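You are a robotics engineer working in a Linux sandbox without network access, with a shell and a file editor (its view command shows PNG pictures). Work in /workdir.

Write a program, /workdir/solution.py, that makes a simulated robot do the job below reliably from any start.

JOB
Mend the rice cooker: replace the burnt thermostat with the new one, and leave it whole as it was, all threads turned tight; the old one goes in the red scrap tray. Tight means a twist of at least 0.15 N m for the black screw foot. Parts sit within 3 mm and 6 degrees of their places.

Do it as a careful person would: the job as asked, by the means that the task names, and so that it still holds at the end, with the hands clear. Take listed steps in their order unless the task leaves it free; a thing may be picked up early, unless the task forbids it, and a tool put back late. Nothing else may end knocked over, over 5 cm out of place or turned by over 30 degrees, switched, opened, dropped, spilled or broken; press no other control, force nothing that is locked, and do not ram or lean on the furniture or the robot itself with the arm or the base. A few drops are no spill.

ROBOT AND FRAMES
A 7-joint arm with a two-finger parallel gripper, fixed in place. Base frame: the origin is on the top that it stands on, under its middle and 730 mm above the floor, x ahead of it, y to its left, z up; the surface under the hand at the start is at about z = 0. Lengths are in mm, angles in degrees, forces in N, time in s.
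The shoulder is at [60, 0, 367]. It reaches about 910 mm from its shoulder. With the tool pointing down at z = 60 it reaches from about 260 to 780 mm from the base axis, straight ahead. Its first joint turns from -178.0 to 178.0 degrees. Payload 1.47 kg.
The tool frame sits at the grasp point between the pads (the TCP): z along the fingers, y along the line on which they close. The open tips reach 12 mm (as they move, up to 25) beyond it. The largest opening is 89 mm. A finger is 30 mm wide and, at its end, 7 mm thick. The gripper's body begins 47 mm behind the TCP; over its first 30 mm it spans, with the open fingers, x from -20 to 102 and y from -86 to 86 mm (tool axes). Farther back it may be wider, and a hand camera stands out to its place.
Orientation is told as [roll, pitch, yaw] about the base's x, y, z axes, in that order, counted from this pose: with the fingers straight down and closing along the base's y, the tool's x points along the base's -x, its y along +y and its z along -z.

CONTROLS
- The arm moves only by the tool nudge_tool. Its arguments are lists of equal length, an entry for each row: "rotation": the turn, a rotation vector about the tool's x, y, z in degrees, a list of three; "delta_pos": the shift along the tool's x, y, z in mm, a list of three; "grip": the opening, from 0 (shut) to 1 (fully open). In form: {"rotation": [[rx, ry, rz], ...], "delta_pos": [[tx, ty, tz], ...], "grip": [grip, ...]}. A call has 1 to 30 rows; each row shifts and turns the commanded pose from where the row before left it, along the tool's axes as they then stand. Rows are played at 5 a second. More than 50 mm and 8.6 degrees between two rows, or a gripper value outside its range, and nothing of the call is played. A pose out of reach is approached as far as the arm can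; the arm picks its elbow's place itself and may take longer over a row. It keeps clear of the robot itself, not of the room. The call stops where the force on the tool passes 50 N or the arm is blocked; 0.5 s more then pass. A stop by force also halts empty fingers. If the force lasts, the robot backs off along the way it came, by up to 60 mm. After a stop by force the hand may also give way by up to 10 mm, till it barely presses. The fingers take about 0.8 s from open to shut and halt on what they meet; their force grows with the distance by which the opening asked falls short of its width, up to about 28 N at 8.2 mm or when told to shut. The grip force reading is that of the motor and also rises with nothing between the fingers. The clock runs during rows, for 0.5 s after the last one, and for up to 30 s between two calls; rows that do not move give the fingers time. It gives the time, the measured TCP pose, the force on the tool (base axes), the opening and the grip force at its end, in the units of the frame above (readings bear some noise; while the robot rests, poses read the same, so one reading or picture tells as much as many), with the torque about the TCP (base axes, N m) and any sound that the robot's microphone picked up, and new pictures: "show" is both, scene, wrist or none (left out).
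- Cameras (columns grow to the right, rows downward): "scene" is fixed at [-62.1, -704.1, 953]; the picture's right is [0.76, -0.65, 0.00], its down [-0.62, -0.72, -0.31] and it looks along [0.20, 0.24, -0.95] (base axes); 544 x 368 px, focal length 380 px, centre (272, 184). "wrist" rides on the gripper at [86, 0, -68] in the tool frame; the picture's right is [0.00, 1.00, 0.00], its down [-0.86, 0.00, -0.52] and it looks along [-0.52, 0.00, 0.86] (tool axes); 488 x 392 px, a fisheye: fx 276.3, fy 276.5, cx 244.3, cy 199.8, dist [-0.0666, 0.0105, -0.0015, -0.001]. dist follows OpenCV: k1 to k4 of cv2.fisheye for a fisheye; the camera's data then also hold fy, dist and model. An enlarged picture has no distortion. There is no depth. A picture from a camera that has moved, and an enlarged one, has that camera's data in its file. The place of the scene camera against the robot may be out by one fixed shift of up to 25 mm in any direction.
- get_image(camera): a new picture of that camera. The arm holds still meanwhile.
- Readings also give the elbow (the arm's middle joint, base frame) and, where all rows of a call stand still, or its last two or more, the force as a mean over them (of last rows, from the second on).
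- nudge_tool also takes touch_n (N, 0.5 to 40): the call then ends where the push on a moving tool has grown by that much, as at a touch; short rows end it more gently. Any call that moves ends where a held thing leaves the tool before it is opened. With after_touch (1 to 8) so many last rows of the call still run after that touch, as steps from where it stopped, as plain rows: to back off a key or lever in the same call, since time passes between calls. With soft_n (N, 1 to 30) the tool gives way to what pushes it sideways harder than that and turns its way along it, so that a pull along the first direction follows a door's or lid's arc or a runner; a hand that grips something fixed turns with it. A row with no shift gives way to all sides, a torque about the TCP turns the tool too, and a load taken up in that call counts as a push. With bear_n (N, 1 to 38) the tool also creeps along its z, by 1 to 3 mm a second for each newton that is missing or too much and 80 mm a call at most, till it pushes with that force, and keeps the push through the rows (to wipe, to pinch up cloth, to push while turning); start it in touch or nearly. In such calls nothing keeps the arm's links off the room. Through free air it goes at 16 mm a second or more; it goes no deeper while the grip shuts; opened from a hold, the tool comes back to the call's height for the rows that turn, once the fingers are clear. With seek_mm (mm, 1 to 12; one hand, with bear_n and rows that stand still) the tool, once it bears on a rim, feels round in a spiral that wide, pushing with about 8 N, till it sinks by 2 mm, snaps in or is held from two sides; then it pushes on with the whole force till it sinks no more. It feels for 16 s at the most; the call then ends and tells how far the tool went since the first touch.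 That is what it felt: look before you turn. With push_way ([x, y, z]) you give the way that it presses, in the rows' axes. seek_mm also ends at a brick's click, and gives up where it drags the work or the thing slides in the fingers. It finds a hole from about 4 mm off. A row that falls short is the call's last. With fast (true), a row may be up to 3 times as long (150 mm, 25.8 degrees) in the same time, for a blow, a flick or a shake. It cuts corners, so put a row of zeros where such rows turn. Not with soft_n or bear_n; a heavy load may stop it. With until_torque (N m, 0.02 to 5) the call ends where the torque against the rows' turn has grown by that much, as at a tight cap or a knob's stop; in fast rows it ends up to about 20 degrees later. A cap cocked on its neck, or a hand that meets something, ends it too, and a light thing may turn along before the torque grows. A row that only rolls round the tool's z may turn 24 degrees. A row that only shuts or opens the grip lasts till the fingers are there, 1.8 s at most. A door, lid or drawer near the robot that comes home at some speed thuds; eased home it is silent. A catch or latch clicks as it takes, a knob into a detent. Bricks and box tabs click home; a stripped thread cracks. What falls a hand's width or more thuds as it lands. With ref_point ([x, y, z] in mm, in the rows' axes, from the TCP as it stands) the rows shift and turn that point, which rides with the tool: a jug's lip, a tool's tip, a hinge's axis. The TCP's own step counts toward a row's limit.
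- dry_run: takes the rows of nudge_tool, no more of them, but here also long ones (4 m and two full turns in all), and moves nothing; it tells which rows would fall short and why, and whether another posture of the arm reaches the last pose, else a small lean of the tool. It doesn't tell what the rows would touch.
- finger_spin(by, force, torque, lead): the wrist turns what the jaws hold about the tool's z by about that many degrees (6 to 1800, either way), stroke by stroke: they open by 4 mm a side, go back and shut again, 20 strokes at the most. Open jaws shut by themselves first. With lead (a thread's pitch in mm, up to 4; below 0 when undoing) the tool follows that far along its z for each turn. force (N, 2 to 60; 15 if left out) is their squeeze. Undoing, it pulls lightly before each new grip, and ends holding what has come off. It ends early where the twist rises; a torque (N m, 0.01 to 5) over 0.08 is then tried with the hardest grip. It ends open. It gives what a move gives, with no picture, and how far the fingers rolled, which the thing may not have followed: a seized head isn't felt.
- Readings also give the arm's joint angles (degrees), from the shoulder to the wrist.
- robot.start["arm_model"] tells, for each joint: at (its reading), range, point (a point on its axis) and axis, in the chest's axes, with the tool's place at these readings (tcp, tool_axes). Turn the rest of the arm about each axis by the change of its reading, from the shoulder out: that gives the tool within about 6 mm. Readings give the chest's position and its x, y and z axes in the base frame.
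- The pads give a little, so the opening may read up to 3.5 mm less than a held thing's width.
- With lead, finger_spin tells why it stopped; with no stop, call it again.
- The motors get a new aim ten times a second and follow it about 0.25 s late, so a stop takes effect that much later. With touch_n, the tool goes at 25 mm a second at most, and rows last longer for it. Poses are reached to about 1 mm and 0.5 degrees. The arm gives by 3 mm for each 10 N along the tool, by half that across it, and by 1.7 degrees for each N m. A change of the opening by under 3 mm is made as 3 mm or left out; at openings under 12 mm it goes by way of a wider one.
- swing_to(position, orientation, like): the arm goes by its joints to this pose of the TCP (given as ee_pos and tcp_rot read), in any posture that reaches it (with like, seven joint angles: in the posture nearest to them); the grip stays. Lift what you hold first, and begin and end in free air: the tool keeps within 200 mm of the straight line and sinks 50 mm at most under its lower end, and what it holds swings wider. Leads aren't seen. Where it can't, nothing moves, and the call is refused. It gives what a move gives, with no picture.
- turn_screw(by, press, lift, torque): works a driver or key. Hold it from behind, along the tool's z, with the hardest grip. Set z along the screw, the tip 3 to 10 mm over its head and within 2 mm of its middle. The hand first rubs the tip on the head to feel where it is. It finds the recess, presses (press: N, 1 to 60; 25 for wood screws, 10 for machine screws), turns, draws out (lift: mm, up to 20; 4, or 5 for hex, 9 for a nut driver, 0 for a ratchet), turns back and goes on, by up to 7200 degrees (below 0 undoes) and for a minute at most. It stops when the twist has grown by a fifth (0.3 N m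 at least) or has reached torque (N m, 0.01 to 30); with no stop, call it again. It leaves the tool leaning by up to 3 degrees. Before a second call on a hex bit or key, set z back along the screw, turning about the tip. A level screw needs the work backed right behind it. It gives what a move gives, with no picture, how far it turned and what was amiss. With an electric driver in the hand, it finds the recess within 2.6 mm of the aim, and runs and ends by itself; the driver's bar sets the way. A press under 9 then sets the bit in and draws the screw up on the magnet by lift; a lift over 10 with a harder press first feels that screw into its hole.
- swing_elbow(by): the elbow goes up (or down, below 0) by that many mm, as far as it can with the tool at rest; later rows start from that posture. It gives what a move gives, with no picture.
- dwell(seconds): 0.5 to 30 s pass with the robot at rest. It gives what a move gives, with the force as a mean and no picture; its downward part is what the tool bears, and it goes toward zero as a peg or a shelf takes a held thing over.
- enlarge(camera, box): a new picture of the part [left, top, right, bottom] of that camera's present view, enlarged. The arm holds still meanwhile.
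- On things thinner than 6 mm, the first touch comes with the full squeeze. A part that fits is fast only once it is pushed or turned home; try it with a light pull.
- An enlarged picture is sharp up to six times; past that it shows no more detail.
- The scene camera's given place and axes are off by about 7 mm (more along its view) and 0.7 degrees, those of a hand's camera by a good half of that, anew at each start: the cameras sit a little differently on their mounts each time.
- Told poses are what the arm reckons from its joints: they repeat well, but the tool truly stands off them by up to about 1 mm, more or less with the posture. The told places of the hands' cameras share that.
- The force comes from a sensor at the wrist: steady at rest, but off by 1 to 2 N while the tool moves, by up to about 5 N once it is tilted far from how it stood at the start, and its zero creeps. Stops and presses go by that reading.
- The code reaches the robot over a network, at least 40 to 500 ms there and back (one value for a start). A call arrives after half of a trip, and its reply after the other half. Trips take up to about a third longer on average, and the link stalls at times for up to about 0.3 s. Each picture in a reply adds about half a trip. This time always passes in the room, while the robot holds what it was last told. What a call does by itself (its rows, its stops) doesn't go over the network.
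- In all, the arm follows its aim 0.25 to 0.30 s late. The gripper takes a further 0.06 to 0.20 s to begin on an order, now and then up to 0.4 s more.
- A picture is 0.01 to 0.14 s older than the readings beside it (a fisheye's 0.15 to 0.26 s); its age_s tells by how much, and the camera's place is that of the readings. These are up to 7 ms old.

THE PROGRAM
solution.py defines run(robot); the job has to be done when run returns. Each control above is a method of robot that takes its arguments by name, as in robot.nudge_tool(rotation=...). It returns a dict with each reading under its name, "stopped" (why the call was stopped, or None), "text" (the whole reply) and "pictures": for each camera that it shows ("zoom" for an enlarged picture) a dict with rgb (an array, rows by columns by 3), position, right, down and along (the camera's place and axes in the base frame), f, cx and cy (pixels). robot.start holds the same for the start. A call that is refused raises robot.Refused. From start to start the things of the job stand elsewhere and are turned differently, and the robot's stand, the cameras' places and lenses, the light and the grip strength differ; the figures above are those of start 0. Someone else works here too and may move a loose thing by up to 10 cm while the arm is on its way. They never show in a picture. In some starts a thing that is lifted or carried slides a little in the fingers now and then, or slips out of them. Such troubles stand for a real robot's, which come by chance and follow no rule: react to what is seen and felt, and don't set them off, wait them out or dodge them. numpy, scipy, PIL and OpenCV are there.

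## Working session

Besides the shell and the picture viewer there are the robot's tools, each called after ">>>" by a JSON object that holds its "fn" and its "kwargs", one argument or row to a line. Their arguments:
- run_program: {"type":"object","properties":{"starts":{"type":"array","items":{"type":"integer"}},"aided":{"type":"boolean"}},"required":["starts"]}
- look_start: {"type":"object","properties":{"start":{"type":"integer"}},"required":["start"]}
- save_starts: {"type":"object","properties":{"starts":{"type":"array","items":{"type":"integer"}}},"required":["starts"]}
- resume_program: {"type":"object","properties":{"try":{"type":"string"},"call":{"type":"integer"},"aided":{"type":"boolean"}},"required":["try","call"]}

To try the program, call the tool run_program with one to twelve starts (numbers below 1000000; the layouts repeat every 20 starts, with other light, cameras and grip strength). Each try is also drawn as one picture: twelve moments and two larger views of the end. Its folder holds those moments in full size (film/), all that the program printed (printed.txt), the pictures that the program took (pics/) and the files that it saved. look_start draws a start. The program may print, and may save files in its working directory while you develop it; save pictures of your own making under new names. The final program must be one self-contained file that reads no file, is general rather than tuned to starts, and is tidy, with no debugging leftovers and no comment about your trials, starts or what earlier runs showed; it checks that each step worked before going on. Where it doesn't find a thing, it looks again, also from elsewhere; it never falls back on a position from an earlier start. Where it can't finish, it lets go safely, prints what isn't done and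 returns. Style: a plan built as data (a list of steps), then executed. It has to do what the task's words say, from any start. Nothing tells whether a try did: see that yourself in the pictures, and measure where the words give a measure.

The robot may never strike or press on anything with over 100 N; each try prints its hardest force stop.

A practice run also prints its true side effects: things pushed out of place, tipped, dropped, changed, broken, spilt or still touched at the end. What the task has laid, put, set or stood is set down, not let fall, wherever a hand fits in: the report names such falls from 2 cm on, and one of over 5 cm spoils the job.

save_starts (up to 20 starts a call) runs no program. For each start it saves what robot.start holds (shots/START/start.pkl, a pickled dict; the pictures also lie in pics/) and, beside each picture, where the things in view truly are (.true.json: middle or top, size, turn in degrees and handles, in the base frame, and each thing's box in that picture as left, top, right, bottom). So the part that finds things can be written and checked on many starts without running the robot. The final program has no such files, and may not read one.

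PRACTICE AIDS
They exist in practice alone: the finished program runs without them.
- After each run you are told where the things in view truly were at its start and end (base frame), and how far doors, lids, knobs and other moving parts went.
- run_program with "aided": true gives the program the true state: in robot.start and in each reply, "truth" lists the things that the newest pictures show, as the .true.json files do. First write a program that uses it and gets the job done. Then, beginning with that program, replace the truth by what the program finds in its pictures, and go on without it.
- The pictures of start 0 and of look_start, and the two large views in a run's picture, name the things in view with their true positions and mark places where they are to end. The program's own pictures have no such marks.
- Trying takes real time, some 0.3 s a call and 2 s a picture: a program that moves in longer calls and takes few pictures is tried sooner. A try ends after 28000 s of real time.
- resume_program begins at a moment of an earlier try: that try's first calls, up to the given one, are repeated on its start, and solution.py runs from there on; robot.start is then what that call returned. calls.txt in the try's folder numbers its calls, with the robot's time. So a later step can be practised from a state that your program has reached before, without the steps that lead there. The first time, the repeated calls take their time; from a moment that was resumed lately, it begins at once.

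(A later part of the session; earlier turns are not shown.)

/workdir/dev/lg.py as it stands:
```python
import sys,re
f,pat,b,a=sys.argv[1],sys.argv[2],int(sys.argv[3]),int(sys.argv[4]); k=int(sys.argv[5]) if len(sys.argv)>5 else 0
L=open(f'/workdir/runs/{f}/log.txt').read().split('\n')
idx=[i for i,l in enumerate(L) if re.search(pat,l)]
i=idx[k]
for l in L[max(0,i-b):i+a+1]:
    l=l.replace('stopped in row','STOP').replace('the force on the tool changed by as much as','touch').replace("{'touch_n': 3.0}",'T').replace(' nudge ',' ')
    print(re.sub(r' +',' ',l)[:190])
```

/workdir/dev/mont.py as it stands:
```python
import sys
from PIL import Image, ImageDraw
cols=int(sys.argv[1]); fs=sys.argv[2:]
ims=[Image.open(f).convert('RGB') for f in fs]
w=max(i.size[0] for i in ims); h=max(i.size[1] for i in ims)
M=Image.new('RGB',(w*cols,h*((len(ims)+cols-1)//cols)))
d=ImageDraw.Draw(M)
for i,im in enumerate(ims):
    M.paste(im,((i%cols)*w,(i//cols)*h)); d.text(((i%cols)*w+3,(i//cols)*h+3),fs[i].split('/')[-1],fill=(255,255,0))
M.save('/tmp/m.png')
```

```bash
cd /workdir; cat > dev/f.sh <<'E'
#!/bin/bash
cd /workdir; python dev/lg.py "$@" | sed -E 's/ j3 -?[0-9]+ j7 -?[0-9]+//; s/ t[0-9]+ / /; s/: the force on the tool changed by as much a//; s/; the commande.*//; s/ lean 0.0//' | cut -c1-175
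E
chmod +x dev/f.sh; dev/f.sh 014_start100 '!! take_off' 8 16; echo; dev/f.sh 014_start102 '!! take_off' 8 16; echo;  dev/f.sh 014_start102 '!! screw_on' 8 24
```

```text
 #209 n3 p[187.5 -432.2 149.2] r[0.1 -0.2 -133.2] F[-0.9 -1.0 -0.3] Tz0.0 w28.0 g28.4 
 #210 n3 p[187.7 -432.4 150.9] r[0.1 -0.1 -133.2] F[0.4 -0.5 -0.5] Tz0.0 w28.0 g27.9 
 #211 n4 p[187.2 -431.9 167.3] r[0.1 -0.1 -133.2] F[0.4 -0.3 -0.7] Tz0.0 w28.0 g27.9 
 > park []
 SPOT foot [127.7 -560.8]
 #212 n1 p[187.3 -432.3 184.6] r[0.1 -0.1 -133.2] F[0.5 -0.4 -0.8] Tz0.0 w28.0 g28.0 
 #213 n16 p[137.4 -540.2 180.6] r[0.0 -0.2 123.4] F[0.5 -0.3 -0.3] Tz0.0 w15.1 g0.0 STOP 14: the held thing left the tool; the command heard: thud
 #214 n4 p[137.7 -539.8 180.4] r[0.0 -0.1 123.6] F[0.5 -0.2 -0.3] Tz0.0 w15.1 g0.0 
!! take_off foot 3: it slipped out of the fingers
 > recover []
 #215 n1 p[137.7 -539.8 180.4] r[0.0 -0.1 123.6] F[0.5 -0.2 -0.3] Tz0.0 w15.1 g0.1 
 #216 n1 p[137.6 -539.8 180.4] r[0.0 -0.1 123.6] F[0.5 -0.2 -0.3] Tz0.0 w24.1 g0.0 
 #217 n1 p[137.7 -539.7 181.1] r[0.0 -0.1 123.6] F[0.3 -0.3 -0.4] Tz0.0 w24.1 g0.0 
 > take_off ['foot 3']
 #218 n1 p[137.7 -539.7 181.0] r[0.0 -0.2 123.6] F[0.3 -0.3 -0.4] Tz0.0 w38.1 g0.1 
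 #219 n8 p[137.3 -540.2 179.3] r[-0.3 -0.1 59.8] F[0.8 0.3 -0.5] Tz0.0 w38.1 g0.1 
 #220 n5 p[137.4 -539.5 87.3] r[-0.3 -0.1 60.0] F[0.5 -0.3 -0.8] Tz0.0 w38.1 g0.0 
 #221 enlarge [179, 141, 290, 252]
 SEE sight foot #221 share 0.87 red -0.00 ok [143.36 -525.51 0.00] yaw 160.0 TRUE [143.0, -525.0, 10.0] z0 0.0 yaw -7.0 tilt 0
 #222 n1 p[137.4 -539.5 87.4] r[-0.3 -0.1 60.0] F[0.5 -0.2 -0.6] Tz0.0 w38.1 g0.0 
 #223 n3 p[137.6 -539.5 179.2] r[-0.2 0.0 60.0] F[0.4 0.1 -0.7] Tz-0.01 w38.1 g0.0 
 #224 n1 p[143.0 -525.0 179.8] r[-0.3 0.0 60.0] F[0.3 -0.2 -0.7] Tz-0.01 w38.1 g0.1 
 #225 n5 p[143.2 -525.5 87.7] r[-0.3 -0.1 60.0] F[0.6 -0.6 -0.8] Tz0.0 w38.1 g0.1 
 #226 enlarge [180, 141, 291, 252]
 SEE sight foot #226 share 0.84 red 0.00 ok [143.28 -525.36 0.00] yaw 160.0 TRUE [143.0, -525.0, 10.0] z0 0.0 yaw -7.0 tilt 0

 #217 n3 p[236.7 -281.6 150.9] r[0.1 -0.1 -92.8] F[-0.1 0.0 0.1] Tz0.0 w27.4 g27.8 
 #218 n4 p[237.0 -281.5 167.5] r[0.1 -0.1 -92.8] F[0.1 0.0 0.0] Tz0.01 w27.4 g27.9 
 > park []
 SPOT foot [77.4 -290.2]
 #219 n1 p[236.3 -281.5 183.2] r[0.1 -0.1 -92.8] F[0.0 0.0 -0.4] Tz0.0 w27.4 g27.9 
 #220 n28 p[77.7 -291.0 180.6] r[0.0 -0.1 49.8] F[0.2 -0.1 0.0] Tz0.01 w27.4 g28.1 
 #221 n5 p[77.9 -289.6 63.1] r[0.0 -0.1 50.0] F[0.0 -0.5 -0.3] Tz0.01 w15.5 g0.1 STOP 5: the held thing left the tool
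 #222 n4 p[78.0 -289.7 63.2] r[0.0 -0.1 50.0] F[0.1 -0.1 0.2] Tz0.01 w15.5 g0.1 
!! take_off foot 3: it slipped out of the fingers
 > recover []
 #223 n1 p[77.9 -289.7 63.2] r[0.0 -0.1 50.0] F[0.1 0.0 0.4] Tz0.01 w15.5 g0.1 
 #224 n1 p[78.0 -289.7 63.2] r[0.0 -0.1 50.0] F[0.1 -0.0 0.2] Tz0.01 w24.8 g0.1 
 #225 n3 p[77.6 -289.3 180.1] r[-0.2 0.0 49.9] F[-0.1 0.0 0.4] Tz0.01 w24.8 g0.0 
 > take_off ['foot 3']
 #226 n1 p[77.6 -289.4 180.0] r[0.0 -0.2 50.0] F[-0.1 -0.0 0.3] Tz0.0 w37.7 g0.0 
 #227 n2 p[78.2 -289.6 179.9] r[0.0 -0.2 40.2] F[0.1 0.0 0.1] Tz0.01 w37.7 g0.1 
 #228 n5 p[78.7 -288.9 87.4] r[0.0 -0.2 40.3] F[-0.2 -0.4 -0.1] Tz0.02 w37.7 g0.0 
 #229 enlarge [190, 139, 300, 250]
 SEE sight foot #229 share 0.94 red 0.02 ok [93.31 -277.23 0.00] yaw 70.3 TRUE [93.0, -277.0, 10.0] z0 0.0 yaw -153.0 tilt 0
 #230 n1 p[78.8 -289.0 87.4] r[0.0 -0.2 40.3] F[-0.1 -0.0 0.2] Tz0.01 w37.7 g0.2 
 #231 n3 p[77.9 -288.9 180.2] r[-0.2 0.0 40.2] F[0.1 0.0 0.4] Tz0.0 w37.7 g0.0 
 #232 n3 p[93.7 -277.3 180.0] r[-0.1 -0.1 20.2] F[0.0 -0.1 0.5] Tz0.02 w37.7 g0.2 
 #233 n5 p[93.7 -277.3 87.4] r[0.0 -0.1 20.3] F[-0.0 -0.4 -0.1] Tz0.01 w37.7 g0.1 
 #234 enlarge [190, 139, 301, 250]
 SEE sight foot #234 share 0.95 red 0.03 ok [93.48 -277.07 0.00] yaw 70.3 TRUE [93.0, -277.0, 10.0] z0 0.0 yaw -153.0 tilt 0

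 #578 n1 p[93.8 -277.6 87.1] r[-0.1 -0.1 20.6] F[-0.3 -0.3 0.8] Tz0.03 w37.7 g0.0 
 #579 n6 p[94.0 -277.7 45.2] r[-0.1 -0.1 20.6] F[-0.2 -0.2 1.0] Tz0.03 w37.7 g0.1 
 #580 n5 p[93.5 -276.4 46.6] r[-0.1 -0.1 20.1] F[-0.1 -0.1 0.7] Tz0.03 w37.7 g0.1 
 #581 n5 p[93.4 -277.1 28.1] r[-0.1 -0.1 20.1] F[0.0 0.0 0.9] Tz0.03 w37.7 g0.0 T 
 #582 n1 p[93.8 -276.2 28.1] r[-0.1 -0.1 20.1] F[-0.1 -0.2 0.9] Tz0.04 w28.1 g28.4 
 #583 n4 p[93.4 -276.7 180.3] r[-0.1 -0.1 20.1] F[-0.4 -0.5 0.6] Tz0.02 w28.1 g28.3 
 #584 n30 p[134.3 -278.7 180.1] r[0.3 0.2 88.2] F[-0.1 -0.2 0.6] Tz0.02 w15.5 g0.1 STOP 9: the held thing left the tool
 #585 n4 p[134.3 -278.6 180.0] r[0.3 0.2 88.2] F[-0.4 -0.1 0.6] Tz0.02 w15.5 g0.2 
!! screw_on foot 3: it slipped out of the fingers
 > recover []
 #586 n1 p[134.3 -278.6 180.0] r[0.3 0.2 88.2] F[-0.3 -0.2 0.5] Tz0.02 w15.5 g0.1 
 #587 n1 p[134.3 -278.6 179.9] r[0.3 0.2 88.2] F[-0.4 -0.1 0.6] Tz0.02 w24.4 g0.1 
 #588 n1 p[134.5 -278.5 181.0] r[0.3 0.2 88.2] F[-0.4 -0.1 0.7] Tz0.03 w24.4 g0.0 
 > screw_on ['foot 3']
 #589 n1 p[134.1 -278.3 190.1] r[-0.2 0.3 88.2] F[-0.3 -0.4 0.8] Tz0.02 w24.4 g0.0 
 #590 n5 p[236.9 -281.7 189.9] r[0.1 0.1 99.1] F[0.2 -0.4 0.7] Tz0.02 w24.4 g0.0 
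 #591 enlarge [74, 123, 314, 363]
 COOKER [268.18 -230.95 89.00] yaw -0.5 shares [1.0, 0.26]
 #592 enlarge [196, 154, 292, 250]
 SEE in_cooker foot #592 share 0.19 red 0.14 NO [237.61 -282.60 112.79] yaw -0.5 TRUE [327.0, -230.0, 122.0] z0 112.0 yaw 176.0 tilt 0
 #593 n1 p[237.1 -281.7 189.9] r[0.1 0.1 99.1] F[-0.3 -0.4 0.8] Tz0.02 w37.7 g0.2 
 #594 n11 p[133.7 -279.6 179.9] r[0.0 -0.2 18.4] F[-0.3 -0.4 0.7] Tz0.03 w37.7 g0.1 
 #595 n5 p[134.4 -279.2 87.8] r[0.0 -0.1 18.6] F[-0.3 -0.7 0.4] Tz0.03 w37.7 g0.1 
 #596 enlarge [190, 139, 300, 249]
 SEE sight foot #596 share 0.42 red -0.00 NO [144.78 -291.23 0.00] yaw 138.4 TRUE [61.0, -340.0, 10.0] z0 0.0 yaw 28.0 tilt 180
 #597 get_image 
 #598 enlarge [127, 0, 241, 114]
 SEE sight foot #598 share 0.34 red -0.01 NO [56.36 -335.35 0.00] yaw 138.4 TRUE [61.0, -340.0, 10.0] z0 0.0 yaw 28.0 tilt 180
 #599 enlarge [174, 158, 271, 256]
 SEE sight foot #599 share 0.32 red -0.01 NO [144.65 -291.78 0.00] yaw 138.4 TRUE [61.0, -340.0, 10.0] z0 0.0 yaw 28.0 tilt 180
 #600 enlarge [170, 205, 256, 291]
 SEE sight foot #600 share 0.41 red 0.65 NO [184.34 -284.29 0.00] yaw 138.4 TRUE [237.0, -178.0, 122.0] z0 112.0 yaw -111.0 tilt 0
 > hunt ['foot 3']
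```

```bash
cd /workdir; dev/f.sh 014_start105 '!! put_in' 8 24; echo; dev/f.sh 014_start106 '!! screw_on' 8 34; echo;  dev/f.sh 014_start109 '!! take' 8 16
```

```text
 SEE sight shell #394 share 0.85 red 0.15 ok [-32.87 -280.68 0.00] yaw -40.0 TRUE [-33.0, -280.0, 19.0] z0 0.0 yaw -130.0 tilt 0
 > pick ['shell']
 #395 n1 p[-32.3 -281.0 108.7] r[0.0 0.1 50.1] F[-0.1 -0.6 -0.3] Tz-0.01 w56.0 g0.1 
 #396 n6 p[-32.8 -280.6 61.7] r[0.0 0.1 50.1] F[-0.1 -0.6 -0.2] Tz-0.01 w56.0 g0.1 
 #397 n4 p[-32.6 -280.8 48.6] r[0.0 0.0 50.1] F[-0.1 -0.6 -0.4] Tz0.0 w56.0 g0.2 T 
 #398 n1 p[-32.6 -280.9 48.8] r[0.0 0.1 50.1] F[-0.2 -0.6 0.0] Tz-0.05 w39.6 g27.3 
 #399 n4 p[-32.6 -280.7 186.1] r[-0.2 0.1 50.1] F[-0.3 -0.8 -0.3] Tz0.0 w28.0 g0.0 STOP 4: the held thing left the tool
 #400 n4 p[-32.6 -280.7 185.9] r[-0.2 0.0 50.1] F[-0.0 -0.7 -0.3] Tz-0.01 w28.0 g0.0 
!! put_in shell: it slipped out of the fingers
 > recover []
 #401 n1 p[-32.5 -280.7 185.9] r[-0.2 0.0 50.1] F[0.1 -0.6 -0.3] Tz-0.01 w28.0 g0.1 
 #402 n1 p[-32.5 -280.7 185.8] r[-0.2 0.0 50.1] F[-0.0 -0.6 -0.3] Tz-0.01 w36.8 g0.0 
 #403 n1 p[-32.4 -280.9 186.8] r[-0.2 0.0 50.1] F[-0.1 -0.5 -0.4] Tz0.0 w36.8 g0.0 
 > put_in ['shell']
 #404 n1 p[-32.6 -280.8 189.8] r[-0.2 0.0 50.1] F[-0.2 -0.7 -0.6] Tz0.0 w36.8 g0.1 
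 #405 n9 p[216.6 -280.2 189.6] r[0.3 0.1 89.9] F[0.3 -0.4 -0.3] Tz0.0 w36.8 g0.1 
 #406 enlarge [107, 53, 380, 326]
 COOKER [216.92 -280.65 89.00] yaw -0.1 shares [0.07, 0.89]
 #407 enlarge [122, 70, 365, 314]
 SEE in_cooker shell #407 share 0.11 red 0.60 NO [217.00 -280.41 88.70] yaw -0.4 lean 0.3 TRUE [-22.0, -276.0, 19.0] z0 0.0 yaw -129.0 tilt 0
 SEATED False [-249.34 -0.51 -89.00] yaw -39.9
 #408 n1 p[216.7 -280.2 189.5] r[0.3 0.2 89.9] F[-0.2 -0.5 -0.3] Tz0.0 w56.0 g0.0 
 #409 n7 p[-32.2 -280.8 179.9] r[-0.2 0.3 49.9] F[-0.2 -0.6 -0.1] Tz0.0 w56.0 g0.1 
 #410 n4 p[-33.0 -280.6 109.5] r[-0.2 0.0 49.9] F[-0.2 -0.8 -0.4] Tz0.0 w56.0 g0.0 
 #411 enlarge [119, 60, 370, 312]
 SEE sight shell #411 share 0.90 red 0.16 ok [-22.47 -276.16 0.00] yaw -9.4 TRUE [-22.0, -276.0, 19.0] z0 0.0 yaw -129.0 tilt 0
 #412 n1 p[-33.0 -280.6 109.5] r[-0.2 0.0 49.9] F[-0.1 -0.6 -0.3] Tz0.0 w56.0 g0.1 
 #413 n2 p[-33.1 -280.7 180.5] r[-0.3 0.2 49.8] F[0.1 -0.5 -0.3] Tz-0.01 w56.0 g0.1 
 #414 n1 p[-22.6 -275.8 180.2] r[-0.2 0.1 50.3] F[-0.1 -0.4 -0.1] Tz-0.01 w56.0 g0.1 
 #415 n4 p[-22.7 -276.7 109.4] r[-0.1 -0.1 50.5] F[-0.4 -1.1 -0.6] Tz0.0 w56.0 g0.1 
 #416 enlarge [119, 61, 371, 312]
 SEE sight shell #416 share 0.86 red 0.15 ok [-22.25 -276.26 0.00] yaw 80.6 TRUE [-22.0, -276.0, 19.0] z0 0.0 yaw -129.0 tilt 0
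 > pick ['shell']

 #507 n5 p[186.4 -568.7 87.4] r[0.0 -0.2 -159.8] F[0.0 -0.6 0.3] Tz0.0 w37.6 g0.0 
 #508 n6 p[186.4 -568.6 46.3] r[-0.1 -0.2 -160.0] F[0.3 -0.5 0.3] Tz0.01 w37.6 g0.1 
 #509 n5 p[186.2 -568.8 46.1] r[-0.1 -0.2 -160.0] F[0.2 -0.4 0.3] Tz0.01 w37.6 g0.1 
 #510 n5 p[186.6 -569.5 27.7] r[0.0 -0.2 -159.9] F[0.0 -0.3 0.3] Tz0.02 w37.6 g0.1 T 
 #511 n1 p[185.8 -568.8 28.1] r[0.0 -0.2 -159.9] F[0.1 -0.5 0.3] Tz0.02 w26.8 g28.1 
 #512 n4 p[185.9 -568.6 180.7] r[0.1 0.1 -159.9] F[0.3 -0.5 -0.1] Tz0.0 w26.8 g27.6 
 #513 n8 p[207.5 -466.8 180.4] r[0.1 -0.2 -134.5] F[0.3 -0.6 0.2] Tz0.01 w15.6 g0.0 STOP 4: the held thing left the tool
 #514 n4 p[207.5 -466.8 180.4] r[0.1 -0.1 -134.5] F[0.2 -0.5 0.1] Tz0.01 w15.6 g0.0 
!! screw_on foot 2: it slipped out of the fingers
 > recover []
 #515 n1 p[207.4 -466.8 180.3] r[0.1 -0.1 -134.5] F[0.2 -0.5 0.1] Tz0.01 w15.6 g0.0 
 #516 n1 p[207.5 -466.8 180.3] r[0.1 -0.1 -134.5] F[0.2 -0.5 0.1] Tz0.01 w24.4 g0.1 
 #517 n1 p[207.4 -466.7 181.1] r[0.1 -0.1 -134.5] F[0.4 -0.5 0.3] Tz0.01 w24.4 g0.1 
 > screw_on ['foot 2']
 #518 n1 p[207.4 -466.6 189.7] r[0.1 -0.2 -134.5] F[0.1 -0.4 0.2] Tz0.01 w24.4 g0.1 
 #519 n6 p[237.7 -328.4 190.2] r[0.0 0.0 -131.5] F[0.1 0.1 0.4] Tz0.0 w24.4 g0.0 
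 #520 enlarge [194, 82, 454, 343]
 COOKER [266.55 -380.76 89.00] yaw -0.7 shares [1.0, 0.21]
 #521 enlarge [191, 153, 290, 251]
 SEE in_cooker foot #521 share 0.16 red 0.10 NO [237.20 -328.37 111.71] yaw -0.7 TRUE [327.0, -380.0, 122.0] z0 112.0 yaw 154.0 tilt 0
 #522 n1 p[237.6 -328.7 190.2] r[0.0 0.0 -131.5] F[0.1 -0.4 0.4] Tz0.01 w37.6 g0.1 
 #523 n20 p[207.9 -467.0 180.1] r[0.0 0.0 75.0] F[0.2 -0.3 0.3] Tz0.01 w37.6 g0.1 
 #524 n5 p[206.6 -470.3 90.4] r[-0.4 0.5 74.8] F[-1.6 -4.8 4.2] Tz-0.09 w37.6 g0.3 
 #525 enlarge [186, 142, 297, 252]
 SEE sight foot #525 share 0.40 red 0.62 NO [211.10 -468.06 0.00] yaw -154.9 TRUE [181.0, -538.0, 10.0] z0 0.0 yaw -121.0 tilt 0
 #526 get_image 
 #527 enlarge [198, 14, 314, 130]
 SEE sight foot #527 share 0.95 red 0.03 ok [180.76 -537.82 0.00] yaw -154.9 TRUE [181.0, -538.0, 10.0] z0 0.0 yaw -121.0 tilt 0
 #528 n1 p[206.6 -470.3 90.4] r[-0.4 0.5 74.8] F[-1.8 -4.6 4.4] Tz-0.09 w37.6 g0.2 
 #529 n3 p[205.6 -470.3 92.1] r[1.0 1.2 74.2] F[0.1 -0.8 1.1] Tz0.01 w37.6 g0.1 STOP 3: the force on the tool passed its limit at 
!! screw_on foot 2: the arm didn't get there (STOP 3: the force on the tool passed its limit at 68 N (the readings are from after the stop)
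 > recover []
 #530 n1 p[205.6 -469.5 92.1] r[0.9 1.0 74.5] F[-0.0 -2.6 -0.1] Tz-0.06 w37.6 g0.0 
 #531 n1 p[205.5 -469.5 91.9] r[0.9 1.0 74.5] F[-0.7 -1.3 0.1] Tz0.0 w46.4 g0.1 
 #532 n3 p[204.6 -469.5 180.2] r[0.8 1.1 74.5] F[0.1 -0.4 0.3] Tz0.0 w46.8 g0.0 
 > screw_on ['foot 2']
 #533 n1 p[205.0 -470.0 190.0] r[-0.1 0.7 74.5] F[0.0 -0.4 0.4] Tz0.01 w46.8 g0.0 
 #534 n6 p[235.5 -328.0 190.7] r[-0.4 -0.2 95.6] F[0.2 -0.1 0.4] Tz0.01 w46.8 g0.0 
 #535 enlarge [36, 0, 354, 318]
 COOKER [266.48 -380.72 89.00] yaw -0.7 shares [1.0, 0.17]
 #536 enlarge [190, 150, 288, 249]
 SEE in_cooker foot #536 share 0.26 red 0.10 NO [237.17 -328.40 111.55] yaw -0.7 TRUE [327.0, -380.0, 122.0] z0 112.0 yaw 154.0 tilt 0
 #537 n1 p[235.5 -328.3 190.7] r[-0.4 -0.2 96.1] F[0.1 -0.6 0.2] Tz0.01 w37.6 g0.1 

 #76 n3 p[327.3 -330.1 149.8] r[0.1 0.0 -89.8] F[-0.1 0.2 -0.6] Tz0.0 w28.1 g27.7 
 #77 n4 p[327.1 -329.6 165.8] r[0.1 0.0 -89.9] F[0.2 0.2 -0.6] Tz0.0 w28.1 g28.0 
 > park []
 SPOT shell [17.0 -329.6]
 SPOT foot [297.0 -529.6]
 #78 n1 p[327.4 -330.6 183.3] r[0.1 0.0 -89.8] F[-0.3 0.5 -0.6] Tz0.0 w28.1 g27.8 
 #79 n6 p[296.5 -528.8 179.4] r[0.3 0.1 -123.7] F[0.0 0.3 -0.2] Tz0.0 w15.8 g0.2 STOP 6: the held thing left the tool
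 #80 n4 p[296.5 -528.8 179.4] r[0.3 0.1 -123.7] F[0.0 0.2 -0.2] Tz0.0 w15.8 g0.1 STOP 1: the held thing left the tool
!! take_off foot 1: it slipped out of the fingers
 > recover []
 #81 n1 p[296.5 -528.8 179.4] r[0.3 0.1 -123.7] F[0.0 0.2 -0.2] Tz0.0 w15.8 g0.1 
 #82 n1 p[296.5 -528.8 179.4] r[0.3 0.1 -123.7] F[-0.0 0.2 -0.2] Tz0.0 w24.8 g0.0 
 #83 n1 p[296.5 -529.0 180.3] r[0.3 0.0 -123.7] F[-0.1 0.3 -0.4] Tz0.0 w24.8 g0.0 
 > take_off ['foot 1']
 #84 n1 p[296.4 -529.0 180.2] r[0.3 0.0 -123.7] F[-0.1 0.4 -0.3] Tz0.0 w38.2 g0.0 
 #85 n13 p[296.7 -529.0 180.2] r[0.1 0.2 140.0] F[0.0 0.1 -0.1] Tz0.01 w38.2 g0.1 
 #86 n5 p[296.1 -529.3 87.8] r[0.0 -0.1 140.1] F[0.0 0.1 -0.6] Tz0.01 w38.2 g0.0 
 #87 enlarge [188, 142, 297, 250]
 SEE sight foot #87 share 0.90 red 0.05 ok [296.89 -532.46 0.00] yaw -109.9 TRUE [296.0, -532.0, 10.0] z0 0.0 yaw -15.0 tilt 0
 > take_off ['foot 2']
 #88 n3 p[296.0 -528.8 190.7] r[0.1 0.0 140.1] F[-0.2 0.2 -0.6] Tz-0.01 w38.2 g0.1 
 #89 n9 p[237.4 -277.5 190.0] r[0.1 -0.3 148.0] F[-0.2 0.5 -0.3] Tz-0.01 w38.2 g0.1 
 #90 enlarge [140, 0, 443, 303]
 COOKER [267.02 -330.46 89.00] yaw -0.3 shares [1.0, 0.19]
 #91 enlarge [198, 156, 292, 250]
```

```bash
cd /workdir; dev/f.sh 014_start110 '!! put_in' 52 3 | grep -v "n[0-9]* p.*g0\.[0-9] $"; echo; dev/f.sh 014_start110 '!! screw_on' 22 14; grep -h "SEE.*shell" runs/014_start1*/log.txt | grep -v NO | awk '{print $2,$4,$6,$14,$24}' | tr '\n' ';'
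```

```text
 SEE sight shell #412 share 0.80 red 0.15 ok [410.52 -23.36 0.00] yaw 85.1 TRUE [411.0, -23.0, 19.0] z0 0.0 yaw -49.0 tilt 0
 > pick ['shell']
 #417 n4 p[411.2 -23.2 49.4] r[0.3 0.2 135.4] F[-0.4 -0.1 -0.1] Tz0.01 w56.0 g0.0 T 
 #418 n1 p[411.2 -23.1 49.5] r[0.3 0.2 135.4] F[-0.4 -0.1 0.1] Tz0.01 w39.2 g28.0 
 #419 n4 p[410.3 -22.7 200.2] r[0.1 0.4 135.4] F[-0.2 -0.1 -1.2] Tz0.0 w39.2 g28.0 
 #420 n7 p[480.8 216.3 199.5] r[0.0 0.0 139.1] F[-0.5 -0.6 -1.3] Tz0.0 w39.2 g28.0 
 #421 n3 p[480.1 216.9 173.7] r[-0.1 0.0 139.2] F[-0.1 -0.2 -1.3] Tz0.01 w39.2 g28.2 
 #422 enlarge [99, 89, 401, 392]
 HOLD shell #422 share 0.76 hold [-0.24 0.28 49.40] change [0.23 0.28 -0.10] rot [-0.0 0.0 -0.0] world [479.79 216.91 124.30] yaw 88.9 lean 0.4 TRUE [480.0, 217.0, 143.0] z0 1
 > insert ['shell']
 #423 n5 p[481.0 216.9 154.5] r[-0.1 0.0 139.2] F[-0.4 -0.1 -1.1] Tz0.01 w39.2 g27.8 
 #424 n16 p[481.3 217.2 151.5] r[0.0 0.0 139.2] F[-0.3 -0.2 0.0] Tz0.0 w39.2 g28.3 T STOP 5 
 #425 n14 p[480.8 217.1 151.4] r[0.0 0.0 139.2] F[-0.2 -0.6 0.4] Tz0.02 w39.2 g27.8 T STOP 3 
 #426 enlarge [100, 89, 402, 392]
 HOLD shell #426 share 0.74 hold [-0.39 0.07 49.27] change [-0.15 -0.21 -0.13] rot [-0.1 0.0 -0.0] world [480.46 217.30 102.13] yaw 89.0 lean 0.2 TRUE [480.0, 217.0, 121.0] z0
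 #427 n2 p[478.5 215.7 150.4] r[-0.3 0.2 139.4] F[-0.5 -0.4 4.9] Tz-0.05 w39.2 g27.9 {'bear_n': 6, 'seek_mm': 3.5} 
 #428 n1 p[478.1 215.6 150.4] r[-0.3 0.1 139.5] F[-0.5 -0.1 0.9] Tz0.02 w39.2 g27.9 
 #429 enlarge [99, 89, 402, 392]
 HOLD shell #429 share 0.75 hold [-0.55 0.39 48.79] change [-0.16 0.32 -0.48] rot [-0.4 0.1 1.6] world [477.66 215.80 101.61] yaw 87.6 lean 0.1 TRUE [478.0, 216.0, 120.0] z0 1
 #430 n6 p[478.0 216.3 174.8] r[-0.3 0.1 139.5] F[-0.2 -0.2 -1.1] Tz0.0 w39.2 g28.3 
 #431 enlarge [99, 88, 402, 392]
 HOLD shell #431 share 0.77 hold [-0.44 0.08 48.94] change [0.11 -0.31 0.15] rot [-0.1 -0.0 -0.1] world [477.84 216.66 125.85] yaw 87.7 lean 0.1 TRUE [478.0, 216.0, 144.0] z0 
 #432 n5 p[479.7 217.4 152.8] r[0.4 -0.2 141.0] F[-0.1 -0.2 -1.1] Tz0.01 w39.2 g28.3 
 #433 n5 p[480.7 216.9 154.3] r[-0.3 0.1 141.0] F[-0.4 -0.3 -1.0] Tz0.01 w39.2 g28.0 
 #434 n16 p[480.8 216.7 150.5] r[-0.3 0.1 141.0] F[-0.5 -0.4 -0.2] Tz0.0 w39.2 g28.1 T STOP 5 
 #435 n14 p[481.0 216.8 150.5] r[-0.3 0.1 141.0] F[-0.7 -0.5 0.7] Tz0.01 w39.2 g27.5 T STOP 3 
 #436 enlarge [99, 89, 402, 392]
 HOLD shell #436 share 0.77 hold [-0.32 -0.13 48.87] change [0.12 -0.21 -0.08] rot [0.0 0.0 0.0] world [481.06 217.25 101.63] yaw 89.2 lean 0.1 TRUE [481.0, 217.0, 120.0] z0 1
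 #437 n2 p[479.8 216.5 149.5] r[-0.4 0.1 141.1] F[-0.4 -0.5 4.8] Tz0.03 w39.2 g28.4 {'bear_n': 6, 'seek_mm': 3.5} 
 #438 n1 p[478.4 216.2 149.8] r[-0.4 0.1 141.1] F[-0.2 -0.7 1.0] Tz0.02 w39.2 g28.6 
 #439 enlarge [98, 88, 401, 392]
 HOLD shell #439 share 0.78 hold [-0.65 -0.04 48.21] change [-0.33 0.09 -0.65] rot [-0.1 0.0 0.9] world [478.20 216.85 101.59] yaw 88.3 lean 0.1 TRUE [478.0, 217.0, 120.0] z0 
 #440 n6 p[478.2 216.1 174.1] r[-0.4 0.1 141.1] F[-0.1 -0.3 -1.1] Tz0.0 w39.2 g27.9 
 #441 enlarge [98, 88, 402, 392]
 HOLD shell #441 share 0.78 hold [-0.33 0.15 48.27] change [0.32 0.19 0.06] rot [0.0 -0.1 0.0] world [478.13 216.40 125.83] yaw 88.3 lean 0.1 TRUE [478.0, 217.0, 145.0] z0 126
 #442 n5 p[479.4 216.6 152.7] r[0.2 -0.2 142.1] F[-0.4 -0.3 -1.1] Tz0.0 w39.2 g28.0 
 #443 n5 p[480.6 217.1 153.2] r[0.1 0.2 142.1] F[-0.3 0.1 -0.9] Tz0.0 w39.2 g27.8 
 #444 n16 p[480.7 217.6 150.0] r[0.0 0.2 142.1] F[-0.4 -0.6 0.1] Tz0.03 w39.2 g28.3 T STOP 5 
 #445 n14 p[481.5 217.9 150.0] r[0.0 0.2 142.1] F[-0.2 -0.7 0.5] Tz0.01 w39.2 g28.2 T STOP 3 
 #446 enlarge [98, 87, 402, 392]
 HOLD shell #446 share 0.77 hold [-0.42 -0.16 48.09] change [-0.09 -0.30 -0.19] rot [0.0 -0.1 -0.0] world [481.40 218.18 101.91] yaw 89.4 lean 0.4 TRUE [481.0, 218.0, 121.0] z
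 #447 n2 p[482.5 215.0 149.4] r[-0.1 0.2 142.5] F[-0.4 -0.5 4.8] Tz0.0 w39.2 g27.7 {'bear_n': 6, 'seek_mm': 3.5} 
 #448 n1 p[481.7 214.9 149.5] r[-0.1 0.2 142.0] F[-0.3 -1.0 0.6] Tz0.0 w39.2 g27.8 
 #449 enlarge [97, 87, 402, 392]
 HOLD shell #449 share 0.78 hold [-0.36 -0.28 47.75] change [0.06 -0.12 -0.33] rot [0.2 0.1 0.4] world [481.77 215.31 101.75] yaw 88.9 lean 0.1 TRUE [481.0, 215.0, 120.0] z0 1
 #450 n6 p[481.4 215.4 173.8] r[-0.1 0.2 142.0] F[-0.2 -0.4 -1.3] Tz0.01 w39.2 g28.2 
 #451 enlarge [97, 86, 402, 392]
 HOLD shell #451 share 0.81 hold [-0.56 0.06 48.04] change [-0.19 0.34 0.29] rot [0.1 -0.0 0.1] world [481.11 215.66 125.76] yaw 88.8 TRUE [481.0, 216.0, 145.0] z0 126.0 yaw -
!! put_in shell: it doesn't go into its seat
 > recover []
 > park []
 SPOT shell [410.4 -23.0]

 #617 enlarge [199, 157, 298, 256]
 SEE in_cooker foot #617 share 0.84 red 0.02 ok [428.25 186.48 112.75] yaw 89.2 TRUE [428.0, 187.0, 122.0] z0 112.0 yaw 127.0 tilt 0
 SEATED True [-0.08 0.50 0.75] yaw -0.0
 > screw_on ['foot 3']
 #618 n5 p[531.8 185.8 189.8] r[0.1 0.0 92.3] F[0.3 -0.4 -0.3] Tz0.0 w38.1 g0.0 
 #619 enlarge [192, 104, 444, 356]
 COOKER [481.21 217.17 89.00] yaw 89.2 shares [0.99, 0.18]
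 #620 enlarge [198, 159, 296, 257]
 SEE in_cooker foot #620 share 0.19 red 0.09 NO [532.67 186.42 112.54] yaw 89.2 TRUE [428.0, 187.0, 122.0] z0 112.0 yaw 127.0 tilt 0
 #621 n1 p[531.6 185.8 189.8] r[0.1 -0.1 92.3] F[-0.1 -0.6 -0.3] Tz-0.01 w38.1 g0.1 
 #622 n6 p[321.3 96.0 179.2] r[-0.4 0.0 79.8] F[-0.3 -0.5 0.0] Tz0.0 w38.1 g0.0 
 #623 n5 p[321.6 96.1 87.4] r[-0.2 0.1 79.8] F[0.1 -0.1 -0.6] Tz0.01 w38.1 g0.1 
 #624 enlarge [192, 143, 305, 256]
 SEE sight foot #624 share 0.93 red 0.02 ok [321.75 96.01 0.00] yaw -70.3 TRUE [321.0, 96.0, 10.0] z0 0.0 yaw 129.0 tilt 0
 > pick ['foot 3']
 #625 n1 p[321.6 96.1 87.5] r[-0.2 0.0 79.8] F[-0.1 -0.4 -0.2] Tz0.01 w38.1 g0.1 
 #626 n6 p[321.8 95.2 46.1] r[-0.2 0.1 79.8] F[-0.1 -0.3 0.0] Tz0.0 w38.1 g0.0 
 #627 n5 p[322.0 96.7 45.9] r[0.2 0.0 79.9] F[-0.1 -0.6 -0.3] Tz0.0 w38.1 g0.0 
 #628 n5 p[321.2 95.5 45.4] r[-0.2 0.1 79.9] F[0.0 -0.1 -0.1] Tz0.01 w38.1 g0.0 
 #629 n5 p[321.0 95.7 27.9] r[-0.2 0.1 79.9] F[0.1 -0.5 -0.1] Tz0.01 w38.1 g0.0 T 
 #630 n1 p[321.1 95.7 27.9] r[-0.2 0.1 79.9] F[0.1 -0.5 -0.1] Tz0.01 w16.0 g0.1 
 #631 n3 p[321.1 95.7 27.9] r[-0.2 0.1 79.9] F[0.1 -0.4 -0.1] Tz0.01 w16.0 g0.1 
!! screw_on foot 3: the fingers didn't close on it
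 > recover []
 #632 n1 p[321.1 95.7 27.9] r[-0.2 0.1 79.9] F[0.1 -0.4 0.0] Tz0.0 w16.0 g0.2 
 #633 n1 p[321.1 95.7 27.8] r[-0.2 0.1 79.9] F[0.1 -0.4 -0.1] Tz0.0 w24.9 g0.1 
 #634 n4 p[321.6 95.0 180.9] r[-0.3 -0.2 79.9] F[0.4 -0.3 -0.3] Tz0.01 w24.9 g0.1 
 > screw_on ['foot 3']
 #635 n1 p[320.6 95.0 190.2] r[-0.1 -0.1 79.9] F[0.1 -0.4 -0.3] Tz0.0 w24.9 g0.0 
 #636 n8 p[533.2 185.5 190.6] r[0.0 -0.1 91.3] F[0.5 -0.4 -0.3] Tz0.0 w24.9 g0.0 
 #637 enlarge [195, 105, 446, 355]
 COOKER [481.11 216.92 89.00] yaw 89.2 shares [0.99, 0.22]
 #638 enlarge [201, 158, 299, 256]
 SEE in_cooker foot #638 share 0.16 red 0.07 NO [532.63 186.20 112.30] yaw 89.2 TRUE [428.0, 187.0, 122.0] z0 112.0 yaw 127.0 tilt 0
 #639 n1 p[533.1 185.5 190.6] r[-0.1 -0.1 91.3] F[0.0 -0.3 -0.1] Tz0.0 w38.1 g0.1 
 #640 n6 p[321.4 95.9 179.6] r[0.0 -0.2 79.8] F[-0.5 0.2 -0.4] Tz0.0 w38.1 g0.0 
 #641 n5 p[321.5 96.2 88.3] r[0.2 0.0 79.8] F[0.1 -0.4 -0.5] Tz0.01 w38.1 g0.1 
in_cooker #230 0.97 -0.1 -90.0;sight #477 0.84 -29.7 -120.0;in_cooker #498 0.95 -0.2 -90.0;in_cooker #252 0.93 90.1 0.0;sight #427 0.87 40.1 -50.0;in_cooker #446 0.93 90.1 0.0;in_cooker #238 0.95 -0.5 -90.0;sight #413 0.88 -40.0 -130.0;in_cooker #432 0.93 -0.4 -90.0;in_cooker #233 0.96 45.3 -45.0;sight #406 0.88 0.2 -90.0;in_cooker #422 0.92 45.2 -45.0;in_cooker #219 0.94 0.2 -90.0;sight #392 0.87 -40.1 -130.0;in_cooker #408 0.96 0.1 -90.0;in_cooker #227 0.94 -0.0 -90.0;sight #394 0.85 -40.0 -130.0;sight #411 0.90 -9.4 -129.0;sight #416 0.86 80.6 -129.0;in_cooker #434 0.93 -0.0 -90.0;in_cooker #233 0.95 -0.5 -90.0;sight #407 0.90 -29.8 -119.0;in_cooker #427 0.95 -0.7 -90.0;in_cooker #232 0.95 -0.0 -90.0;sight #406 0.85 -30.0 -120.0;in_cooker #425 0.93 -0.2 -90.0;in_cooker #228 0.95 0.1 -90.0;sight #406 0.94 -39.8 -130.0;sight #411 0.90 -39.8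 -130.0;in_cooker #431 0.95 0.2 -90.0;in_cooker #224 0.96 -0.3 -90.0;sight #398 0.88 -39.8 -130.0;in_cooker #414 0.95 -0.6 -90.0;in_cooker #238 0.93 89.3 0.0;sight #412 0.80 85.1 -49.0;sight #471 0.86 154.9 -54.0;in_cooker #488 0.92 89.2 0.0;in_cooker #254 0.95 75.3 -135.0;sight #433 0.88 130.0 -80.0;in_cooker #453 0.94 75.1 -135.0;
```

```bash
cd /workdir; ls runs/014_start105/pics | sed -n '1,3p'; python dev/mont.py 3 runs/014_start105/pics/*411_*.png runs/014_start105/pics/*416_*.png runs/014_start105/pics/*394_*.png; ls runs/014_start105/pics | wc -l
```

```text
000_scene.json
000_scene.png
000_wrist.json
206Traceback (most recent call last):
  File "/workdir/dev/mont.py", line 4, in <module>
    ims=[Image.open(f).convert('RGB') for f in fs]
         ~~~~~~~~~~^^^
    fp = builtins.open(filename, "rb")
FileNotFoundError: [Errno 2] No such file or directory: 'runs/014_start105/pics/*411_*.png'
```

```bash
cd /workdir; ls; ls runs | tail -5; wc -l src/*; cat src/00_head.py src/10_view.py
```

```text
dev
pics
runs
shots
solution.py
src
start0
014_start107
014_start108
014_start109
014_start110
014_start111
   65 src/00_head.py
  145 src/10_view.py
  194 src/20_fit.py
   85 src/25_shapes.py
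  248 src/30_arm.py
   48 src/40_bench.py
  629 src/50_job.py
 1414 total
"""Replaces the burnt thermostat of an upturned rice cooker. Lengths are in mm, angles in degrees, forces in N.

The hand camera is first calibrated on the vent slots of the base shell. Every part is then found by fitting its
edges to a fresh picture, set down by touch, and looked at again before the next step of PLAN begins.
"""
import itertools
import math
from collections import namedtuple
from dataclasses import dataclass, replace

import cv2
import numpy as np
from scipy import ndimage
from scipy.optimize import least_squares
from scipy.spatial.transform import Rotation

PLAN = [
    ("survey", "bench"),
    ("take_off", "foot 1"),
    ("take_off", "foot 2"),
    ("take_off", "foot 3"),
    ("take_off", "shell"),
    ("take_off", "bridge"),
    ("take_off", "spring"),
    ("scrap", "burnt thermostat"),
    ("put_in", "new thermostat"),
    ("put_in", "spring"),
    ("clip_on", "bridge"),
    ("put_in", "shell"),
    ("screw_on", "foot 1"),
    ("screw_on", "foot 2"),
    ("screw_on", "foot 3"),
    ("scrap", "burnt thermostat"),
]
ATTEMPTS = 7

# The robot.
SHOULDER = np.array([60.0, 0.0, 367.0])
ARM_LENGTH = 632.0      # shoulder to wrist, short of a full stretch
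WRIST_OFFSET = 76.0     # from the wrist's bend to the tool's axis
WRIST_TO_TCP = 247.0
NEAREST = 215.0         # least distance of the TCP from the first joint's axis
STAND_HALF_WIDTH = 170.0
ROLL_RANGE = 155.0
STROKE_END = 143.0      # wrist roll at either end of a screwing stroke
FULL_OPENING = 88.7
FISHEYE_RADIUS = 262
MOUNT_PLAY = np.array([4, 4, 4, 0.5, 0.5, 0.5])
STIFFNESS = 3.3         # N for each mm that the arm gives along the tool
TRAVEL_HEIGHT = 180.0
SURVEY_HEIGHT = 330.0

# The cooker, upside down in its cradle, and the tray.
THERMOSTAT_SEAT = 64.0
SPRING_SEAT = 86.0
BRIDGE_SEAT = 99.0
SHELL_SEAT = 89.0
FOOT_SEAT = 112.0
STUD_TOP = 122.0
STUD_CIRCLE = 60.0
CLEAR_OF_COOKER = 150.0
THREAD_PITCH = 1.0
SEATING_PLAY = 1.8
TIGHT = 0.27            # N m
TRAY_FLOOR = 4.0
# ---------------------------------------------------------------- geometry


def turn(axis, degrees):
    return Rotation.from_euler(axis, degrees, degrees=True).as_matrix()


def heading(degrees):
    return np.array([math.cos(math.radians(degrees)), math.sin(math.radians(degrees)), 0.0])


def wrap(angle, period=360.0):
    return (angle + period / 2) % period - period / 2


def at(xy, z):
    return np.array([xy[0], xy[1], z], float)


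def apart(a, b):
    return math.hypot(a[0] - b[0], a[1] - b[1])


def sample(image, uv):
    """Bilinear look-up at an array of pixel places."""
    flat = np.clip(uv.reshape(-1, 2), -1e4, 1e4).astype(np.float32)
    count = len(flat)
    flat = np.concatenate([flat, np.zeros((-count % 1024, 2), np.float32)]).reshape(-1, 1024, 2)
    out = cv2.remap(image, flat, None, cv2.INTER_LINEAR, borderMode=cv2.BORDER_REPLICATE)
    return out.reshape(flat.shape[0] * 1024, -1)[:count].reshape(uv.shape[:-1] + image.shape[2:])


class Lens:
    """A camera at one place: maps base-frame points to pixels."""

    def __init__(self, data, size, mount=None):
        self.told_place = np.array(data["position"], float)
        self.told_axes = np.array([data["right"], data["down"], data["along"]], float).T
        self.focal = np.array([data["f"], data.get("fy", data["f"])])
        self.centre = np.array([data["cx"], data["cy"]]) - 0.5
        self.dist = data.get("dist") if data.get("model") == "fisheye" else None
        self.size = np.array(size)
        self.remount(np.zeros(6) if mount is None else mount)

    def remount(self, mount):
        """Corrects the told pose by a shift (mm) and a turn (degrees) in the camera's axes."""
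        self.place = self.told_place + self.told_axes @ mount[:3]
        self.axes = self.told_axes @ Rotation.from_rotvec(mount[3:], degrees=True).as_matrix()

    def project(self, points):
        q = (points - self.place) @ self.axes
        if self.dist is None:
            scale = 1 / np.maximum(q[..., 2], 1e-3)
        else:
            off = np.maximum(np.hypot(q[..., 0], q[..., 1]), 1e-9)
            angle = np.minimum(np.arctan2(off, q[..., 2]), 1.5)
            scale = angle * np.polyval([*self.dist[::-1], 1], angle ** 2) / off
        return q[..., :2] * scale[..., None] * self.focal + self.centre

    def inside(self, uv, rim=2):
        ok = np.all((uv > rim) & (uv < self.size - 1 - rim), axis=-1)
        if self.dist is not None:
            ok &= np.linalg.norm(uv - self.centre, axis=-1) < FISHEYE_RADIUS
        return ok

    def pixels_per_mm(self, point):
        return self.focal[0] / np.linalg.norm(point - self.place)


class View(Lens):
    """A picture with its camera; `blind` is where the hand covers it."""

    def __init__(self, picture, mount=None, hand=()):
        self.rgb = np.asarray(picture["rgb"], np.float32)[..., :3]
        super().__init__(picture, self.rgb.shape[1::-1], mount)
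        self.blind = np.zeros(self.rgb.shape[:2], np.uint8)
        for corners in hand:
            outline = cv2.convexHull(np.clip(self.project(corners), -4000, 4000).astype(np.int32))
            cv2.fillConvexPoly(self.blind, outline, 255)
        self.smooth = cv2.GaussianBlur(self.rgb, (0, 0), 1.0)
        self.tone = np.sqrt(self.smooth + 4)
        self.grain = 3 * float(np.median(np.sqrt((np.diff(self.tone, axis=1) ** 2).mean(-1)))) + 0.01

    def slack(self, point):
        """How many pixels an edge may lie off its shape."""
        return max(0.8, 0.3 * self.pixels_per_mm(point))

    def sees(self, uv):
        return self.inside(uv) & (sample(self.blind, uv) == 0)

    def flatten(self, grid):
        """The colours of a grid of base-frame points, and which of them are in sight."""
        uv = self.project(grid)
        return sample(self.smooth, uv), self.sees(uv)


def plane(centre, half, step, z):
    """A level grid of points, indexed [x, y]."""
    line = np.arange(-half, half + step / 2, step)
    x, y = np.meshgrid(centre[0] + line, centre[1] + line, indexing="ij")
    return np.dstack([x, y, np.full_like(x, z, float)])


def peaks(score, count, spacing):
    """Indices of the highest well-separated local maxima."""
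    top = score == ndimage.maximum_filter(score, size=2 * int(spacing) + 1)
    found = np.argwhere(top & (score > 0))
    return [tuple(i) for i in found[np.argsort(-score[tuple(found.T)])[:count]]]


def cooker_guesses(view):
    """Places where a picture shows a pale disc with three dark feet: (match, place, yaw), best first."""
    step = 4.0
    grid = plane((0, 0), 900, step, FOOT_SEAT + 8)
    colour, seen = view.flatten(grid)
    grey = np.where(seen, np.sqrt(colour[..., :2].mean(-1)), 8).astype(np.float32)
    patch = plane((0, 0), 84, step, 0)
    disc = (np.linalg.norm(patch, axis=-1) < 82).astype(np.float32)
    count = disc.sum()
    mean = cv2.filter2D(grey, -1, disc) / count
    spread = np.sqrt(np.maximum(cv2.filter2D(grey * grey, -1, disc) / count - mean ** 2, 0)) + 0.3
    matches = []
    for yaw in range(0, 120, 6):
        feet = np.min([np.linalg.norm(patch - STUD_CIRCLE * heading(yaw + k), axis=-1) for k in (0, 120, 240)], 0)
        mask = np.clip((feet - 14) / step + 0.5, 0, 1)
        mask = (mask - mask[disc > 0].mean()) / mask[disc > 0].std() * disc
        matches.append(cv2.filter2D(grey, -1, mask.astype(np.float32)) / count / spread)
    best = np.max(matches, 0) * seen * (mean > np.percentile(grey[seen], 40))
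    return [(best[i], grid[i][:2], 6.0 * np.argmax([m[i] for m in matches])) for i in peaks(best, 3, 20)]


def bare_table(view):
    """The pixels that show bare table: the largest plain stretch, and others like it."""
    level = np.log(cv2.GaussianBlur(view.rgb, (0, 0), 1.3) + 12)
    slope = np.sqrt(sum(np.gradient(level, axis=axis) ** 2 for axis in (0, 1)).mean(-1))
    pixels = np.dstack(np.indices(slope.shape)[::-1]).astype(float)
    plain = (slope < 0.016) & view.inside(pixels) & (view.blind == 0) & (view.smooth.mean(-1) > 35)
    plain = cv2.morphologyEx(plain.astype(np.uint8), cv2.MORPH_OPEN, np.ones((5, 5), np.uint8))
    count, labels, stats, _ = cv2.connectedComponentsWithStats(plain, connectivity=4)
    if count < 2:
        return plain
    large = [k for k in 1 + np.argsort(-stats[1:, cv2.CC_STAT_AREA]) if stats[k, cv2.CC_STAT_AREA] > 2500]
    tones = [np.median(level[labels == k], axis=0) for k in large]
    alike = [k for k, tone in zip(large, tones) if np.ptp(tone - tones[0]) < 0.06 and (tone - tones[0]).mean() > -0.5]
    return cv2.dilate(np.isin(labels, alike).astype(np.uint8), np.ones((3, 3), np.uint8))
```

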